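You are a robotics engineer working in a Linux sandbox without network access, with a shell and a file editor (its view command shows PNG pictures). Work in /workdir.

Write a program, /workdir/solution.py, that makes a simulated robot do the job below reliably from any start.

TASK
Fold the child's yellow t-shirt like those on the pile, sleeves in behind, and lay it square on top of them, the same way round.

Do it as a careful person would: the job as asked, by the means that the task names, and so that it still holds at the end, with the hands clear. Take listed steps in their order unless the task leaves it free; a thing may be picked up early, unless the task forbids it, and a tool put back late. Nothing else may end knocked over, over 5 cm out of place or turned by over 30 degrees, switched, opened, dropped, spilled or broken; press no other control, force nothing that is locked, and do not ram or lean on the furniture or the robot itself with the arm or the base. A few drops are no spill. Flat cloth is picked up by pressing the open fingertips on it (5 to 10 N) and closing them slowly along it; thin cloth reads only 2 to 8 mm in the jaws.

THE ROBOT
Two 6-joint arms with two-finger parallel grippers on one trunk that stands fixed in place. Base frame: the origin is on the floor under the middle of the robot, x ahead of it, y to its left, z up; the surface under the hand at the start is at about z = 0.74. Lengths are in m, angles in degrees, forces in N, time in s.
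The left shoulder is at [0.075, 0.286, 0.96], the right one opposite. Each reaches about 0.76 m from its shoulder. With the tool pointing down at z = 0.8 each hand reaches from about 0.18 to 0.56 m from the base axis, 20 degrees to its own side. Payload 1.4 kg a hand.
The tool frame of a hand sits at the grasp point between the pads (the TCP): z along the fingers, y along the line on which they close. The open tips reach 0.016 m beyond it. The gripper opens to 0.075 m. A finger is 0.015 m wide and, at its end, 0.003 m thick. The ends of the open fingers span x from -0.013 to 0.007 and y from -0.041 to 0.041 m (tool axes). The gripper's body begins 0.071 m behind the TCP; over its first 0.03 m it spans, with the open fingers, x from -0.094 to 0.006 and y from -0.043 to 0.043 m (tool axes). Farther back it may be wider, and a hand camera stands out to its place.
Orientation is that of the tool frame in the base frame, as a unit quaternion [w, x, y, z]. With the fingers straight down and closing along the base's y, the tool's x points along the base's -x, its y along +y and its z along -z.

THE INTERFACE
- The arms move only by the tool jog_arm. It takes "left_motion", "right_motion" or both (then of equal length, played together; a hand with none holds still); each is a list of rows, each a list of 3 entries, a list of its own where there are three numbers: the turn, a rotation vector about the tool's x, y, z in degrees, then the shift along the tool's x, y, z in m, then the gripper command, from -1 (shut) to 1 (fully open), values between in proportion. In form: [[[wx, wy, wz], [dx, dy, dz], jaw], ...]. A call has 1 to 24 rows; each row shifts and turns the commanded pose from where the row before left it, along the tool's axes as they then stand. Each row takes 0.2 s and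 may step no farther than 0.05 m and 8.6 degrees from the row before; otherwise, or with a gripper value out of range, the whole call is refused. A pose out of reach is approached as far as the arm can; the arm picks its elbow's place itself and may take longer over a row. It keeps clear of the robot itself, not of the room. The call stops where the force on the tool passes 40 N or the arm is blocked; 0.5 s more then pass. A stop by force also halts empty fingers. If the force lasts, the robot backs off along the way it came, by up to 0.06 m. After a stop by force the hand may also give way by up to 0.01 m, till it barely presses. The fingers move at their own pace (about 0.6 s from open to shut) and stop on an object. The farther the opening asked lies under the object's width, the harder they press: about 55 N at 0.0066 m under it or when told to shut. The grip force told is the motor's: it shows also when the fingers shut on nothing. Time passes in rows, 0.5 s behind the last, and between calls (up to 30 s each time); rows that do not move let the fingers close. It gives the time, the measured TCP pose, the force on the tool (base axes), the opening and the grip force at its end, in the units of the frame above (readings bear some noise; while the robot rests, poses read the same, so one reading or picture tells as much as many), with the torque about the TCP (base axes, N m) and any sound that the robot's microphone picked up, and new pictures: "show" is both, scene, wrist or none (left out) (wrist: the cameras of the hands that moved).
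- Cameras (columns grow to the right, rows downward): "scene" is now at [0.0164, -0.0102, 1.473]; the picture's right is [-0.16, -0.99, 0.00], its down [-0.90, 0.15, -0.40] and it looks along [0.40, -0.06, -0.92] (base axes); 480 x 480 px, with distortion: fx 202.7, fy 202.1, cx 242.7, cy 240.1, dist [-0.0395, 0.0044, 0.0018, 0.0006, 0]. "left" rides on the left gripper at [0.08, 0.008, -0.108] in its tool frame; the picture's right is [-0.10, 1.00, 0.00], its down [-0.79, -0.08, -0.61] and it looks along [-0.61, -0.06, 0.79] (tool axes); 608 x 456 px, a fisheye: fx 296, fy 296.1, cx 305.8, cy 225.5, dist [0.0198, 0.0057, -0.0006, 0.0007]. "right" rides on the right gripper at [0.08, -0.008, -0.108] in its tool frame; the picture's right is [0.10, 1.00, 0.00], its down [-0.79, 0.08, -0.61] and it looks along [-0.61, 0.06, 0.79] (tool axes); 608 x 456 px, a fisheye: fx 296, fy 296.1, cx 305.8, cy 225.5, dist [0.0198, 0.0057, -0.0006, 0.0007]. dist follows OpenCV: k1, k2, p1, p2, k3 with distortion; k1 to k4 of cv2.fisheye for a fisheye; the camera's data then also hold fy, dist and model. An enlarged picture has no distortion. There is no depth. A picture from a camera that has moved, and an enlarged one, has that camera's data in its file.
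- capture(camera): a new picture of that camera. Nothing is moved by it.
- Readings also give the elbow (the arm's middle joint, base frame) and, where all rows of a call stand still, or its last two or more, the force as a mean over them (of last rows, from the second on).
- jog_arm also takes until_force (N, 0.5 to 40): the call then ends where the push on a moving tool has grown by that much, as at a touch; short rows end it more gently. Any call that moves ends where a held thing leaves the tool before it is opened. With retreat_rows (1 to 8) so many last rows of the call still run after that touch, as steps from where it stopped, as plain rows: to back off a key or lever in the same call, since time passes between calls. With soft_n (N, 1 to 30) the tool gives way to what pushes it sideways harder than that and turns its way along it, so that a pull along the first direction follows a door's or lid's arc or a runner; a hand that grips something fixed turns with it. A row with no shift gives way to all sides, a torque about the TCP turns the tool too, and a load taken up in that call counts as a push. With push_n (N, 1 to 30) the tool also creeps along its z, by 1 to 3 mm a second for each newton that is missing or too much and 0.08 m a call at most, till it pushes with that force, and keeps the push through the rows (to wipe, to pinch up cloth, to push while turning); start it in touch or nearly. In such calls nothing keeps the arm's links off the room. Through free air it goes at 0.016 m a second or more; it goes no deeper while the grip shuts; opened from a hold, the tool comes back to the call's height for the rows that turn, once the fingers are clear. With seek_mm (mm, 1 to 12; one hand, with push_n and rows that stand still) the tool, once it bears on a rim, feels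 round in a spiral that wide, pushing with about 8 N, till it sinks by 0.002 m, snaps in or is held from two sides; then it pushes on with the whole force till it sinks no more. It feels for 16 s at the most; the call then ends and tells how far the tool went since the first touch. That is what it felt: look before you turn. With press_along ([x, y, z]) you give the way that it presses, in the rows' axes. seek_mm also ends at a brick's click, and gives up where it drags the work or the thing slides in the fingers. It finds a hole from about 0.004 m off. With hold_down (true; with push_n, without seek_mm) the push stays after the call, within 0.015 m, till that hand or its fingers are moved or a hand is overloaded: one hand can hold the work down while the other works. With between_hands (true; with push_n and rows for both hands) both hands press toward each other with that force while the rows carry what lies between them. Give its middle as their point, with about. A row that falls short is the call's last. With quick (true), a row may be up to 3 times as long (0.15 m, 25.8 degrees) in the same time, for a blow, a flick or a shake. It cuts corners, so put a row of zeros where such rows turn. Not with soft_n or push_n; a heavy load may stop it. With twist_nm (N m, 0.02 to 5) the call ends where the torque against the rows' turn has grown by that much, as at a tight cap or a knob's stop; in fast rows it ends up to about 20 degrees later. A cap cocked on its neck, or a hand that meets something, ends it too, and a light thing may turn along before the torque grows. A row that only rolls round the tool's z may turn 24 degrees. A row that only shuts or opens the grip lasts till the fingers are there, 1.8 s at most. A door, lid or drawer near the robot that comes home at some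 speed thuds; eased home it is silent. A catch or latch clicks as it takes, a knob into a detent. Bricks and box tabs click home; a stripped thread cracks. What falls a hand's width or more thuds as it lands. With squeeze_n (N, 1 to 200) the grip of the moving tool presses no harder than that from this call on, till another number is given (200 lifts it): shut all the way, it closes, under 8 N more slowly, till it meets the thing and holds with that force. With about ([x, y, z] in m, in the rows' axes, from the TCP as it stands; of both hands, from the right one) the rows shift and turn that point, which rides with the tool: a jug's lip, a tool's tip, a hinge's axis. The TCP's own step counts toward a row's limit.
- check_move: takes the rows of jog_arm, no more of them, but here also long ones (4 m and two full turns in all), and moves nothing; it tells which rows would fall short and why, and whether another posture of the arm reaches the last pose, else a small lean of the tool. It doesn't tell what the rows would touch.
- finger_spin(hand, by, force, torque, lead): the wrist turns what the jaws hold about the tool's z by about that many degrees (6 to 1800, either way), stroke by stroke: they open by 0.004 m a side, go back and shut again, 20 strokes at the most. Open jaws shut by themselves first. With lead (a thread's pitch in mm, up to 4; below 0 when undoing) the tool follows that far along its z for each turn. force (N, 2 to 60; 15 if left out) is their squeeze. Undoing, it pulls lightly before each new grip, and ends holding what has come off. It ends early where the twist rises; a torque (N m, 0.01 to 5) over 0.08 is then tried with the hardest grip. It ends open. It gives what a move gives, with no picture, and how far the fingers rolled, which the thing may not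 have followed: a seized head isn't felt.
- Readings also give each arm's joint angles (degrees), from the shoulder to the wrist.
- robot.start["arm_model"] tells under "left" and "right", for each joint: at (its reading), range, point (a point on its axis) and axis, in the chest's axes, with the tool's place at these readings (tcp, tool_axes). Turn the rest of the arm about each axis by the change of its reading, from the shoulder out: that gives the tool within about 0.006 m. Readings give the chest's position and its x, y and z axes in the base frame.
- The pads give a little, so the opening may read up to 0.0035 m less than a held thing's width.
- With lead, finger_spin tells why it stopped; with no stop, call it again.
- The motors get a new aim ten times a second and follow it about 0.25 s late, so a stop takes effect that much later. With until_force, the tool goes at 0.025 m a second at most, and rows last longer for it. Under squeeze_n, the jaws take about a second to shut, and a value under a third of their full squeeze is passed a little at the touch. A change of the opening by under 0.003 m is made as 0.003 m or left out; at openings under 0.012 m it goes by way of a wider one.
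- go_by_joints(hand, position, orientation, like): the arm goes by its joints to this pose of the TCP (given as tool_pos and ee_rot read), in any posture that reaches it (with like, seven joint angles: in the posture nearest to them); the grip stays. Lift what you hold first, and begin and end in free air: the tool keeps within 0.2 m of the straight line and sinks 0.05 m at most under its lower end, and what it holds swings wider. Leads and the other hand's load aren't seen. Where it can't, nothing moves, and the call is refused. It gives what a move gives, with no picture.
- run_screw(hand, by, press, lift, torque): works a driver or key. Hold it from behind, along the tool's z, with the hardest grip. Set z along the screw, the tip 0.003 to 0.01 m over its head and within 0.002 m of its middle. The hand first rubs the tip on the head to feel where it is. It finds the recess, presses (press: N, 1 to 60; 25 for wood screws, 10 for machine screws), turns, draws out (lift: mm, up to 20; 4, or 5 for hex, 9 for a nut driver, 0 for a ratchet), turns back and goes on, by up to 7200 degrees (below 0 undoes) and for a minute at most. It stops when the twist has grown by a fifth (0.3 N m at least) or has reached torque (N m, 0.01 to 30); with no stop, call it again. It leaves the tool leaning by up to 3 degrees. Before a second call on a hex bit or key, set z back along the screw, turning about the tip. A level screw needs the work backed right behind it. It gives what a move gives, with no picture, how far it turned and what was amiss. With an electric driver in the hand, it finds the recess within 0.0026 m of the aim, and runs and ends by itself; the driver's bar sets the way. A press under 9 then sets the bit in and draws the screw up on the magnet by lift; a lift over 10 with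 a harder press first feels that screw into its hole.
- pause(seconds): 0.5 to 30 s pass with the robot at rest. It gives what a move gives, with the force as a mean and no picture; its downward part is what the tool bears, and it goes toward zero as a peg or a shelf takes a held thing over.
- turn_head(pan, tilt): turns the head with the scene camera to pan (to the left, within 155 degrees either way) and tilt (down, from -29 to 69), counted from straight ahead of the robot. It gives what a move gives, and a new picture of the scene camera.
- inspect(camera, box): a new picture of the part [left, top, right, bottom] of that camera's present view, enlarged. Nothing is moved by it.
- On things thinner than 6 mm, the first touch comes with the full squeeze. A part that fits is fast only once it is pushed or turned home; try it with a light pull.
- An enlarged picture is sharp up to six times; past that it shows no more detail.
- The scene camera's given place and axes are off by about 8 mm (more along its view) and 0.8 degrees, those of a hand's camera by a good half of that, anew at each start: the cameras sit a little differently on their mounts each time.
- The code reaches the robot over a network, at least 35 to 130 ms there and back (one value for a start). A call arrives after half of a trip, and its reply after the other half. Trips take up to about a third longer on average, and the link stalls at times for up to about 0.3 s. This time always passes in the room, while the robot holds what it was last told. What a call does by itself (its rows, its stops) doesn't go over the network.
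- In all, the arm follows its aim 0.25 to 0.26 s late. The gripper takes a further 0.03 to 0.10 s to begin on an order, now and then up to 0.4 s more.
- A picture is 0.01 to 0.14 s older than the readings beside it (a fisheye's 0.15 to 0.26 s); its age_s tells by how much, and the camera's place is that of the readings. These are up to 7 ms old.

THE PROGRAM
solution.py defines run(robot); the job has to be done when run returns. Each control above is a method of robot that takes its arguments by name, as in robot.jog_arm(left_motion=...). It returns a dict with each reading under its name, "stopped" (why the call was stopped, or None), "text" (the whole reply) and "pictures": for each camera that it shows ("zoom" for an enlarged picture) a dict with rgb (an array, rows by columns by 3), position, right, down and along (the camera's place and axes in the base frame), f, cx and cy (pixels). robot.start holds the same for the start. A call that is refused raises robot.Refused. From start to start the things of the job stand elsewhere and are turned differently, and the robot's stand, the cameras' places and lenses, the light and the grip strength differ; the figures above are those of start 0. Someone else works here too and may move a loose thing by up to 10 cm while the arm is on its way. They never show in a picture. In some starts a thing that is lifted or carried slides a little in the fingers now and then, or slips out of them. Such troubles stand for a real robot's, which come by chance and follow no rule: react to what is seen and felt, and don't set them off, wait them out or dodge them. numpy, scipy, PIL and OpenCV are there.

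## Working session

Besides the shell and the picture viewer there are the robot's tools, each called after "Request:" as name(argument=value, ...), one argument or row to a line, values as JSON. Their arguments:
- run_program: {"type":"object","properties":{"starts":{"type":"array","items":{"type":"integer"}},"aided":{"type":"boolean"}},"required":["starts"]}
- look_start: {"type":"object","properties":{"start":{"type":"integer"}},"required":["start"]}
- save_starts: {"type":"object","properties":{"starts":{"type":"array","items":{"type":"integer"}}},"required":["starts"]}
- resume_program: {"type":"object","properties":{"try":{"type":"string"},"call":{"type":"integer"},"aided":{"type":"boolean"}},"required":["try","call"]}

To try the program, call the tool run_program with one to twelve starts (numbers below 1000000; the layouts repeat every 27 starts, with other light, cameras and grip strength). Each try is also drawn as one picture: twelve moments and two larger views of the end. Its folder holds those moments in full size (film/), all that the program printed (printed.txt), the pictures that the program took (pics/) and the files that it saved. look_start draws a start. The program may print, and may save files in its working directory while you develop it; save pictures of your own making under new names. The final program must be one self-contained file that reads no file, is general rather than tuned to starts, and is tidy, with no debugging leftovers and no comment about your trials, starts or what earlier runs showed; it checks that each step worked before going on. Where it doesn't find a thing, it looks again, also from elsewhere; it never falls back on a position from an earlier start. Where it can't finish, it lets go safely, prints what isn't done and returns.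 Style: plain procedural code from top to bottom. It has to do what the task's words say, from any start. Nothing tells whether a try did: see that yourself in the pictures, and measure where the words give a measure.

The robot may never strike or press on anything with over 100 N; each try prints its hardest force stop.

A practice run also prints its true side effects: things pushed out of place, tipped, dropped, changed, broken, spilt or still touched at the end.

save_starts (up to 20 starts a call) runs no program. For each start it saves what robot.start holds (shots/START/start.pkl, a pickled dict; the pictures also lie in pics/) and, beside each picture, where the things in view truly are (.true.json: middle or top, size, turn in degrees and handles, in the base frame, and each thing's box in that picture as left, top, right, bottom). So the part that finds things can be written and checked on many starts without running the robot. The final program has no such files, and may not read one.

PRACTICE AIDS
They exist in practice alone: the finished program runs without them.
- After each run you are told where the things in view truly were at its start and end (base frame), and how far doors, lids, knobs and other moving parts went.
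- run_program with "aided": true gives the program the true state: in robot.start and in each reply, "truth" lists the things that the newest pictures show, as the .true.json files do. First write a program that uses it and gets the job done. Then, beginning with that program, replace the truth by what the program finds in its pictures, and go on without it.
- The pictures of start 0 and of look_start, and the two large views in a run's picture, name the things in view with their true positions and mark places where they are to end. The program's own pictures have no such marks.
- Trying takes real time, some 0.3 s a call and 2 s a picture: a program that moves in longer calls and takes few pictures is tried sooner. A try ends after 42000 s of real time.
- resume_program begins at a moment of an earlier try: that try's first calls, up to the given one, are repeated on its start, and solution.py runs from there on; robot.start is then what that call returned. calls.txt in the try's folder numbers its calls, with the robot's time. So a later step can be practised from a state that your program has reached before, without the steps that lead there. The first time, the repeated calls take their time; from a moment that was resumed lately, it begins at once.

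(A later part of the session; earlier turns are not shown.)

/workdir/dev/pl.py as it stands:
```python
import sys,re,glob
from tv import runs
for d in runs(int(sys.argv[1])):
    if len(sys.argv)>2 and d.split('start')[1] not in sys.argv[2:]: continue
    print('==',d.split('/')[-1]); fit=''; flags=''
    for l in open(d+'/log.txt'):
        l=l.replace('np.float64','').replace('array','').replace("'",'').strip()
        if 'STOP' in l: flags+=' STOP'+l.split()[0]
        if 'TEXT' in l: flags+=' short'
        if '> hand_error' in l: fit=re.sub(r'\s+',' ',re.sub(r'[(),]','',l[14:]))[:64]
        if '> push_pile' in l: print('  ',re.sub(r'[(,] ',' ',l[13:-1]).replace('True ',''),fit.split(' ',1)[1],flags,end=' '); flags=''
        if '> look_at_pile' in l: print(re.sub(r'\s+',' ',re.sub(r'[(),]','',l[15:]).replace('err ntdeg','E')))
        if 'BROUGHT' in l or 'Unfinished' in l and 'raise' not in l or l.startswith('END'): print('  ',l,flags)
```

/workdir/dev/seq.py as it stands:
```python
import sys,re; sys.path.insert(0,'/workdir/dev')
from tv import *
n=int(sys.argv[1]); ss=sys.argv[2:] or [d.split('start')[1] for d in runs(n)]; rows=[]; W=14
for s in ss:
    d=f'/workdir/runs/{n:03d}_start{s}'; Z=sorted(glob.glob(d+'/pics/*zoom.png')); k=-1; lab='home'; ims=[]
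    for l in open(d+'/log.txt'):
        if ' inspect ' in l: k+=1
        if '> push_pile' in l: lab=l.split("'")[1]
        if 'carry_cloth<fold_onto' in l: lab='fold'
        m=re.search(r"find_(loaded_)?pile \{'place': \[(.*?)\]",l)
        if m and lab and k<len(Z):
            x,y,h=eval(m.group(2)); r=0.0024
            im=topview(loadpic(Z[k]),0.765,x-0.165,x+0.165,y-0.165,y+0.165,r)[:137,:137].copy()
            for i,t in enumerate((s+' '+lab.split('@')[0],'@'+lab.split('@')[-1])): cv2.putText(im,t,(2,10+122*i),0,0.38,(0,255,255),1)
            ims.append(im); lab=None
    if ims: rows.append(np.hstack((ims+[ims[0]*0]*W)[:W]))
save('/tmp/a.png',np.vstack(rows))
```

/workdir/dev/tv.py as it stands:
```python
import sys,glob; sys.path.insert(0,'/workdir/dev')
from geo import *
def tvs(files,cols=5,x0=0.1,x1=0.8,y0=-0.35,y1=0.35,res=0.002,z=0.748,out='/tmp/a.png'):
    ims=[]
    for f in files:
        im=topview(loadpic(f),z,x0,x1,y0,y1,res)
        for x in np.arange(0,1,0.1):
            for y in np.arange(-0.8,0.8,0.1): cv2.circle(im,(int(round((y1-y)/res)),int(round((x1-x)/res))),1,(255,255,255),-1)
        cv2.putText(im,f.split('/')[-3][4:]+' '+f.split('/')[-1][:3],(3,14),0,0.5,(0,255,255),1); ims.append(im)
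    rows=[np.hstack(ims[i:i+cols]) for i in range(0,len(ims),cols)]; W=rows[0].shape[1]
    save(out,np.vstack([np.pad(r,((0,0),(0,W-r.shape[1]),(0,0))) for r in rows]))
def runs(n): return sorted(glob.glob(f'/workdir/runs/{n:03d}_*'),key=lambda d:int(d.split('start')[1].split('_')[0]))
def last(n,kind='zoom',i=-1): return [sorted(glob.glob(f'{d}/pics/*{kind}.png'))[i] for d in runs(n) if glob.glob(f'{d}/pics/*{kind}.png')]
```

```bash
cd /workdir; python3 dev/pl.py 29 0 10 18 19 21 24 | sed -E 's/ (ok|BAD) \[([^]]*)\] \[[^]]*\] \[[^]]*\]/ \1[\2]/; s/ +/ /g' | cut -c1-120; python3 dev/seq.py 29
```

```text
== 029_start0
 rFw(-15,0)@90/2/19.9 ok[-2. -5. -2.] [ 0.429 -0.323 -20.809] E [ 4. -7.] -1.7
 rFw(5,-0)@90/-7/18.8 ok[ 4. -1. -2.] [ 0.354 -0.167 77.877] E [ 3. -6.] 4.0
 rFw(5,-0)@0/-4/2.3 ok[ 5. -3. -2.] [ 0.353 -0.146 86.544] E [-2. 4.] 1.5
 BROUGHT [-0.006 0. 1.544] 
[ 0.353 -0.146 86.869]
 rFw(20,-0)@180/-4/8.1 ok[ 0. 3. -4.] [ 0.361 -0.213 104.448] E [-14. -0.] -8.2
 rFw(20,-0)@180/5/11.5 ok[-2. 2. 0.] [ 0.353 -0.315 75.009] E [-11. -0.] 13.0
 rFw(20,-0)@0/3/6.7 ok[ 2. -7. -2.] [ 0.38 -0.265 57.566] E [-10. -7.] -3.4
 rFw(10,-0)@180/5/4.7 ok[-3. -1. -2.] [ 0.36 -0.301 43.902] E [-9. 8.] 3.9
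 rFw(20,-0)@270/4/19.9 ok[ 6. 12. 1.] STOP#96 [ 0.36 -0.301 43.901] E [-168. -92.] 57.5
 rFw(20,-0)@270/4/19.9 ok[ 6. 10. 3.] [ 0.415 -0.489 -9.377] E [2. 5.] 4.2
 rFw(20,-0)@270/-6/3.2 ok[13. 1. 6.] [ 0.416 -0.513 -0.937] E [-8. 4.] -5.2
 END 210.1 995 
== 029_start10
 rFw(5,-0)@270/-7/5.4 ok[-7. 3. 7.] [ 0.526 -0.361 -2.437] E [-11. -2.] -7.1
 rFw(-15,0)@90/-3/16.5 ok[-4. 12. 3.] [ 0.48 -0.213 35.454] E [-5. 9.] 3.6
 rFw(-15,0)@90/-6/11.5 ok[-4. 5. 3.] [ 0.384 -0.161 89.432] E [-1. 5.] 6.3
 rFw(5,-0)@0/4/1.5 ok[4. 3. 6.] [ 0.387 -0.15 83.556] E [-4. -2.] -1.6
 rFw(5,-0)@90/-2/0.9 ok[-1. -1. 6.] [ 0.373 -0.149 87.13 ] E [4. 0.] 2.3
 rFw(5,-0)@0/4/0.7 ok[2. 3. 4.] [ 0.375 -0.144 84.145] E [-2. -1.] -1.1
 BROUGHT [-0.005 -0.001 -0.855] 
[ 0.374 -0.144 84.133]
 rFw(20,-0)@180/-2/14.4 ok[-11. 3. -3.] [ 0.398 -0.274 99.574] E [-9. 12.] -8.5
 rFw(20,-0)@180/5/6.0 ok[-15. 6. 2.] [ 0.402 -0.325 86.247] E [-9. 3.] 6.6
 rFw(20,-0)@0/4/10.6 ok[ 0. -1. 4.] [ 0.44 -0.235 64.15 ] E [-5. -9.] 7.3
 lS(42,0)@270/7/4.7 ok[-7. 0. 1.] STOP#117 [ 0.448 -0.245 59.081] E [-33. -10.] 17.9
 lS(42,0)@270/7/4.2 ok[-8. -0. 0.] [ 0.464 -0.269 42.164] E [-13. -10.] 3.3
 rFw(20,-0)@270/4/13.4 ok[-7. 5. 2.] short [ 0.504 -0.379 5.777] E [-12. -12.] 0.7
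 rFw(20,-0)@90/7/6.7 ok[-4. 0. 2.] [ 0.511 -0.321 -17.651] E [-9. 1.] 8.9
 rS(42,0)@0/2/1.9 ok[-13. 8. -6.] STOP#160 [ 0.511 -0.321 -17.291] E [-18. -1.] 2.4
 rS(42,0)@0/2/1.9 ok[-14. 6. -6.] STOP#167 [ 0.511 -0.321 -17.716] E [-19. -0.] 2.7
 rS(42,0)@0/2/1.9 ok[-14. 7. -6.] STOP#174 [ 0.511 -0.321 -17.277] E [-18. -0.] 2.5
 rS(42,0)@0/2/1.9 ok[-14. 7. -6.] STOP#181 [ 0.511 -0.321 -17.297] E [-19. -1.] 3.1
 rS(42,0)@0/2/1.9 ok[-13. 7. -5.] STOP#188 [ 0.511 -0.321 -17.711] E [-19. -0.] 2.7
 rS(42,0)@0/2/1.9 ok[-14. 7. -6.] STOP#195 [ 0.511 -0.321 -17.291] E [-18. -1.] 2.5
 rS(42,0)@0/2/1.9 ok[-13. 7. -6.] STOP#202 [ 0.511 -0.321 -17.454] E [-19. -0.] 3.0
 rS(42,0)@0/2/1.9 ok[-13. 7. -6.] STOP#209 [ 0.511 -0.321 -17.675] E [-19. -0.] 1.9
 rS(42,0)@0/2/1.9 ok[-13. 6. -6.] STOP#216 [ 0.511 -0.321 -17.666] E [-19. -0.] 2.1
 <run_path>.Unfinished: the pile doesnt come to its place 
 END 388.5 1496 
== 029_start18
 False rF(-15,-36)@90/-6/12.4 BAD[15. 1. -6.] short [ 0.53 -0.545 -20.174] E [-106. 56.] -56.3
 rF(-15,-19)@90/-5/13.4 BAD[15. 1. -6.] [ 0.506 -0.435 30.683] E [-10. 20.] 0.8
 False rFw(-15,0)@90/3/16.5 BAD[15. 1. -6.] [ 0.506 -0.435 30.708] E [-154. -51.] 37.0
 rFw(-15,0)@90/3/16.5 BAD[15. 1. -6.] [ 0.483 -0.299 -3.984] E [-21. -14.] 2.3
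 rFw(-15,0)@90/-6/19.9 ok[ 2. -11. 11.] [ 0.369 -0.19 89.588] E [-5. 27.] 4.2
 rFw(5,-0)@0/0/4.2 ok[ 5. -15. 9.] [ 0.371 -0.156 90.852] E [-8. -2.] 1.3
 BROUGHT [ 0.012 -0.007 5.852] 
[ 0.37 -0.156 90.747]
 rFw(20,-0)@180/-6/4.7 ok[ -5. -20. -3.] [ 0.375 -0.203 99.697] E [-0. -4.] -10.6
 rFw(20,-0)@180/6/7.4 ok[ -7. -17. 3.] [ 0.369 -0.267 72.299] E [-9. -1.] 3.0
 rFw(20,-0)@0/4/5.4 ok[ 7. -17. 12.] [ 0.397 -0.229 57.886] E [ -6. -10.] 1.3
 rFw(20,-0)@270/3/17.6 ok[ -1. -21. 0.] short STOP#116 [ 0.397 -0.229 57.686] E [-162. -59.] 39.3
 rFw(20,-0)@270/3/17.6 ok[ -3. -22. 0.] STOP#125 [ 0.397 -0.229 57.668] E [-162. -58.] 39.5
 rFw(20,-0)@270/3/17.6 ok[ -2. -22. 0.] STOP#134 [ 0.397 -0.229 57.641] E [-163. -58.] 39.5
 rFw(20,-0)@270/3/17.6 ok[ -2. -22. 0.] STOP#143 [ 0.397 -0.229 57.666] E [-163. -58.] 39.5
 rFw(20,-0)@270/3/17.6 ok[ -3. -22. 0.] STOP#152 [ 0.397 -0.229 57.692] E [-162. -58.] 39.5
 rFw(20,-0)@270/3/17.6 ok[ -2. -21. 0.] STOP#161 [ 0.397 -0.229 57.641] E [-163. -58.] 39.4
 rFw(20,-0)@270/3/17.6 ok[ -2. -22. 0.] STOP#170 [ 0.397 -0.229 57.668] E [-162. -58.] 39.5
 rFw(20,-0)@270/3/17.6 ok[ -2. -22. 0.] STOP#179 [ 0.397 -0.229 57.692] E [-163. -58.] 39.5
 rFw(20,-0)@270/3/17.6 ok[ -3. -22. 0.] STOP#188 [ 0.397 -0.229 57.666] E [-163. -58.] 39.5
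 rFw(20,-0)@270/3/17.6 ok[ -3. -22. 0.] STOP#197 [ 0.397 -0.229 57.666] E [-163. -58.] 39.5
 rFw(20,-0)@270/3/17.6 ok[ -2. -22. 0.] STOP#206 [ 0.397 -0.229 57.666] E [-163. -58.] 39.5
 rFw(20,-0)@270/3/17.6 ok[ -2. -22. 0.] STOP#215 [ 0.397 -0.229 57.673] E [-162. -58.] 39.5
 rFw(20,-0)@270/3/17.6 ok[ -2. -22. 1.] STOP#224 [ 0.397 -0.229 57.762] E [-163. -58.] 39.6
 <run_path>.Unfinished: the pile doesnt come to its place 
 END 434.9 1954 
== 029_start19
 rFw(-15,0)@90/1/10.6 ok[-12. -11. 10.] [ 0.5 -0.274 16.668] E [-2. -1.] 1.5
 rFw(-15,0)@90/-5/18.8 ok[-1. -9. 9.] [ 0.363 -0.177 93.779] E [-3. 10.] 5.3
 rFw(5,-0)@0/4/3.2 ok[-8. -8. 10.] [ 0.37 -0.153 83.503] E [-8. -7.] -1.4
 rFw(5,-0)@90/-2/0.9 ok[ 6. -20. 12.] [ 0.361 -0.152 84.755] E [ 0. -1.] -0.2
 BROUGHT [ 0.002 -0.002 -0.245] 
[ 0.361 -0.152 84.681]
 rFw(20,-0)@180/-5/7.4 ok[-2. -7. 8.] [ 0.366 -0.223 93.716] E [-3. -3.] -16.0
 rFw(20,-0)@0/5/8.1 ok[ -4. -10. 11.] short [ 0.388 -0.161 78.28 ] E [-12. -13.] 12.2
 rFw(20,-0)@0/5/3.2 ok[-6. -8. 9.] short [ 0.397 -0.152 77.313] E [-19. -9.] 11.5
 rFw(20,-0)@0/5/2.3 ok[ -6. -10. 8.] short [ 0.4 -0.145 71.393] E [-15. -2.] 3.1
 rFw(20,-0)@270/7/8.9 ok[ 8. -4. 13.] short short short short [ 0.4 -0.144 71.284] E [-80. -35.] 47.7
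 rFw(20,-0)@270/7/8.9 ok[ 8. -4. 13.] short short short short [ 0.4 -0.144 71.284] E [-79. -35.] 47.8
 rFw(20,-0)@270/7/8.9 ok[ 7. -4. 13.] short short short short [ 0.4 -0.144 71.344] E [-79. -35.] 47.8
 rFw(20,-0)@270/7/8.9 ok[ 8. -4. 13.] short short short short [ 0.4 -0.144 71.293] E [-79. -35.] 47.7
 rFw(20,-0)@270/7/8.9 ok[ 8. -4. 13.] short short short short [ 0.4 -0.144 71.293] E [-79. -35.] 47.8
 rFw(20,-0)@270/7/8.9 ok[ 7. -4. 13.] short short short short [ 0.4 -0.144 71.284] E [-79. -35.] 47.8
 rFw(20,-0)@270/7/8.9 ok[ 8. -4. 13.] short short short short [ 0.4 -0.144 71.248] E [-79. -35.] 47.7
 rFw(20,-0)@270/7/8.9 ok[ 8. -5. 14.] short short short short [ 0.4 -0.144 71.225] E [-79. -35.] 47.8
 rFw(20,-0)@270/7/8.9 ok[ 8. -4. 13.] short short short short [ 0.4 -0.144 71.399] E [-79. -35.] 47.9
 rFw(20,-0)@270/7/8.9 ok[ 8. -5. 14.] short short short short [ 0.4 -0.144 71.293] E [-79. -35.] 47.7
 rFw(20,-0)@270/7/8.9 ok[ 8. -4. 13.] short short short short [ 0.4 -0.144 71.344] E [-79. -35.] 47.8
 rFw(20,-0)@270/7/8.9 ok[ 8. -4. 14.] short short short short [ 0.4 -0.144 71.293] E [-79. -35.] 47.7
 <run_path>.Unfinished: the pile doesnt come to its place 
 END 423.8 1565 
== 029_start21
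 rFw(5,-0)@90/3/13.4 ok[15. 9. 15.] [ 0.355 -0.26 -26.434] E [-10. -3.] -2.2
 rFw(5,-0)@90/-4/11.5 ok[18. 9. 13.] [ 0.374 -0.164 10.925] E [-15. 1.] 2.7
 rFw(5,-0)@270/-5/6.7 ok[ 15. -16. 12.] [ 0.394 -0.212 35.476] E [-15. 2.] -0.6
 rFw(5,-0)@90/-7/6.0 ok[ 8. 5. 16.] [ 0.353 -0.184 67.839] E [-9. 6.] 0.8
 rFw(5,-0)@0/-5/4.2 ok[ 9. 2. 11.] [ 0.358 -0.148 80.353] E [-5. 5.] -3.8
 rFw(5,-0)@180/-5/1.2 ok[ 4. -13. 5.] [ 0.359 -0.157 84.182] E [-3. 2.] -0.9
 BROUGHT [ 0. -0.008 -0.818] 
[ 0.359 -0.157 84.284]
 rFw(10,-0)@180/5/9.7 ok[ 6. -15. 13.] [ 0.325 -0.232 54.731] E [-13. -4.] 8.4
 rFw(20,-0)@90/7/4.7 ok[13. -7. 14.] [ 0.274 -0.188 25.519] E [17. 12.] -4.2
 rFw(20,-0)@270/6/3.2 ok[ 9. -14. 12.] short short short short [ 0.275 -0.188 25.426] E [-31. -3.] 14.2
 rFw(20,-0)@270/6/3.2 ok[ 10. -12. 11.] short short short short [ 0.275 -0.188 25.04 ] E [-31. -4.] 13.9
 rFw(20,-0)@270/6/3.2 ok[12. -9. 6.] short short short short [ 0.275 -0.188 25.507] E [-31. -4.] 14.7
 rFw(20,-0)@270/6/3.2 ok[ 9. -12. 10.] short short short short [ 0.275 -0.188 24.796] E [-31. -4.] 13.5
 rFw(20,-0)@270/6/3.2 ok[ 12. -10. 8.] short short short short [ 0.275 -0.188 25.488] E [-31. -4.] 14.9
 rFw(20,-0)@270/6/3.2 ok[ 10. -12. 10.] short short short short [ 0.275 -0.188 25.041] E [-31. -4.] 13.8
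 rFw(20,-0)@270/6/3.2 ok[ 12. -10. 8.] short short short short [ 0.275 -0.188 25.513] E [-31. -4.] 14.7
 rFw(20,-0)@270/6/3.2 ok[ 9. -10. 8.] short short short short [ 0.275 -0.188 25.48 ] E [-31. -4.] 14.2
 rFw(20,-0)@270/6/3.2 ok[ 10. -10. 9.] short short short short [ 0.275 -0.188 24.784] E [-31. -4.] 13.6
 rFw(20,-0)@270/6/3.2 ok[13. -8. 7.] short short short short [ 0.275 -0.188 25.219] E [-31. -4.] 14.7
 rFw(20,-0)@270/6/3.2 ok[ 8. -11. 9.] short short short short [ 0.275 -0.188 25.245] E [-31. -4.] 14.3
 rFw(20,-0)@270/6/3.2 ok[ 9. -13. 12.] short short short short [ 0.275 -0.188 25.44 ] E [-31. -4.] 14.4
 rFw(20,-0)@270/6/3.2 ok[ 9. -11. 8.] short short short short [ 0.275 -0.188 25.48 ] E [-31. -4.] 14.3
 rFw(20,-0)@270/6/3.2 ok[10. -9. 7.] short short short short [ 0.275 -0.188 25.042] E [-31. -4.] 13.8
 <run_path>.Unfinished: the pile doesnt come to its place 
 END 403.5 1486 
== 029_start24
 rFw(5,-0)@90/-1/18.8 ok[ 6. -30. 2.] [ 0.474 -0.289 -8.464] E [-2. -5.] 1.1
 rFw(-15,0)@90/-6/19.9 ok[ 10. -18. 12.] [ 0.36 -0.157 90.149] E [ 4. 10.] 6.5
 rFw(5,-0)@0/6/1.2 ok[ 6. -19. 9.] [ 0.363 -0.151 82.447] E [-6. -3.] -2.7
 rFw(5,-0)@90/-7/0.5 ok[ 16. -16. 3.] [ 0.359 -0.15 86.157] E [-0. -1.] 1.1
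 BROUGHT [0. 0.001 1.157] 
[ 0.359 -0.15 86.223]
 rFw(20,-0)@180/-5/6.7 ok[ 2. -7. 0.] [ 0.365 -0.219 96.021] E [ 2. -5.] -13.9
 rFw(20,-0)@180/6/6.7 ok[ 8. -9. 6.] [ 0.357 -0.286 73.79 ] E [1. 2.] 5.4
 rFw(20,-0)@0/3/6.0 ok[ 7. -27. 6.] [ 0.382 -0.238 53.324] E [-5. -5.] -6.3
 rFw(20,-0)@270/5/17.6 ok[10. -5. 4.] short short short short [ 0.383 -0.238 53.56 ] E [-138. -92.] 68.0
 rFw(20,-0)@270/5/17.6 ok[12. -9. 9.] short short short short [ 0.382 -0.238 53.571] E [-137. -93.] 67.8
 rFw(20,-0)@270/5/17.6 ok[11. -9. 9.] short short short short [ 0.382 -0.238 53.322] E [-138. -93.] 67.5
 rFw(20,-0)@270/5/17.6 ok[ 12. -10. 9.] short short short short [ 0.383 -0.238 53.56 ] E [-138. -92.] 68.0
 rFw(20,-0)@270/5/17.6 ok[11. -6. 8.] short short short short [ 0.382 -0.238 53.402] E [-137. -93.] 67.6
 rFw(20,-0)@270/5/17.6 ok[11. -9. 9.] short short short short [ 0.382 -0.238 53.321] E [-138. -93.] 67.7
 rFw(20,-0)@270/5/17.6 ok[11. -9. 9.] short short short short [ 0.383 -0.238 53.518] E [-138. -92.] 68.0
 rFw(20,-0)@270/5/17.6 ok[12. -9. 9.] short short short short [ 0.382 -0.238 53.484] E [-137. -93.] 67.8
 rFw(20,-0)@270/5/17.6 ok[ 12. -10. 9.] short short short short [ 0.382 -0.238 53.359] E [-138. -93.] 67.7
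 rFw(20,-0)@270/5/17.6 ok[ 11. -10. 10.] short short short short [ 0.383 -0.238 53.424] E [-138. -92.] 67.9
 rFw(20,-0)@270/5/17.6 ok[11. -9. 9.] short short short short [ 0.382 -0.238 53.358] E [-138. -93.] 67.7
 rFw(20,-0)@270/5/17.6 ok[ 11. -10. 9.] short short short short [ 0.382 -0.238 53.447] E [-138. -92.] 67.9
 rFw(20,-0)@270/5/17.6 ok[ 11. -10. 10.] short short short short [ 0.382 -0.238 53.322] E [-137. -93.] 67.7
 <run_path>.Unfinished: the pile doesnt come to its place 
 END 409.2 1464 
```

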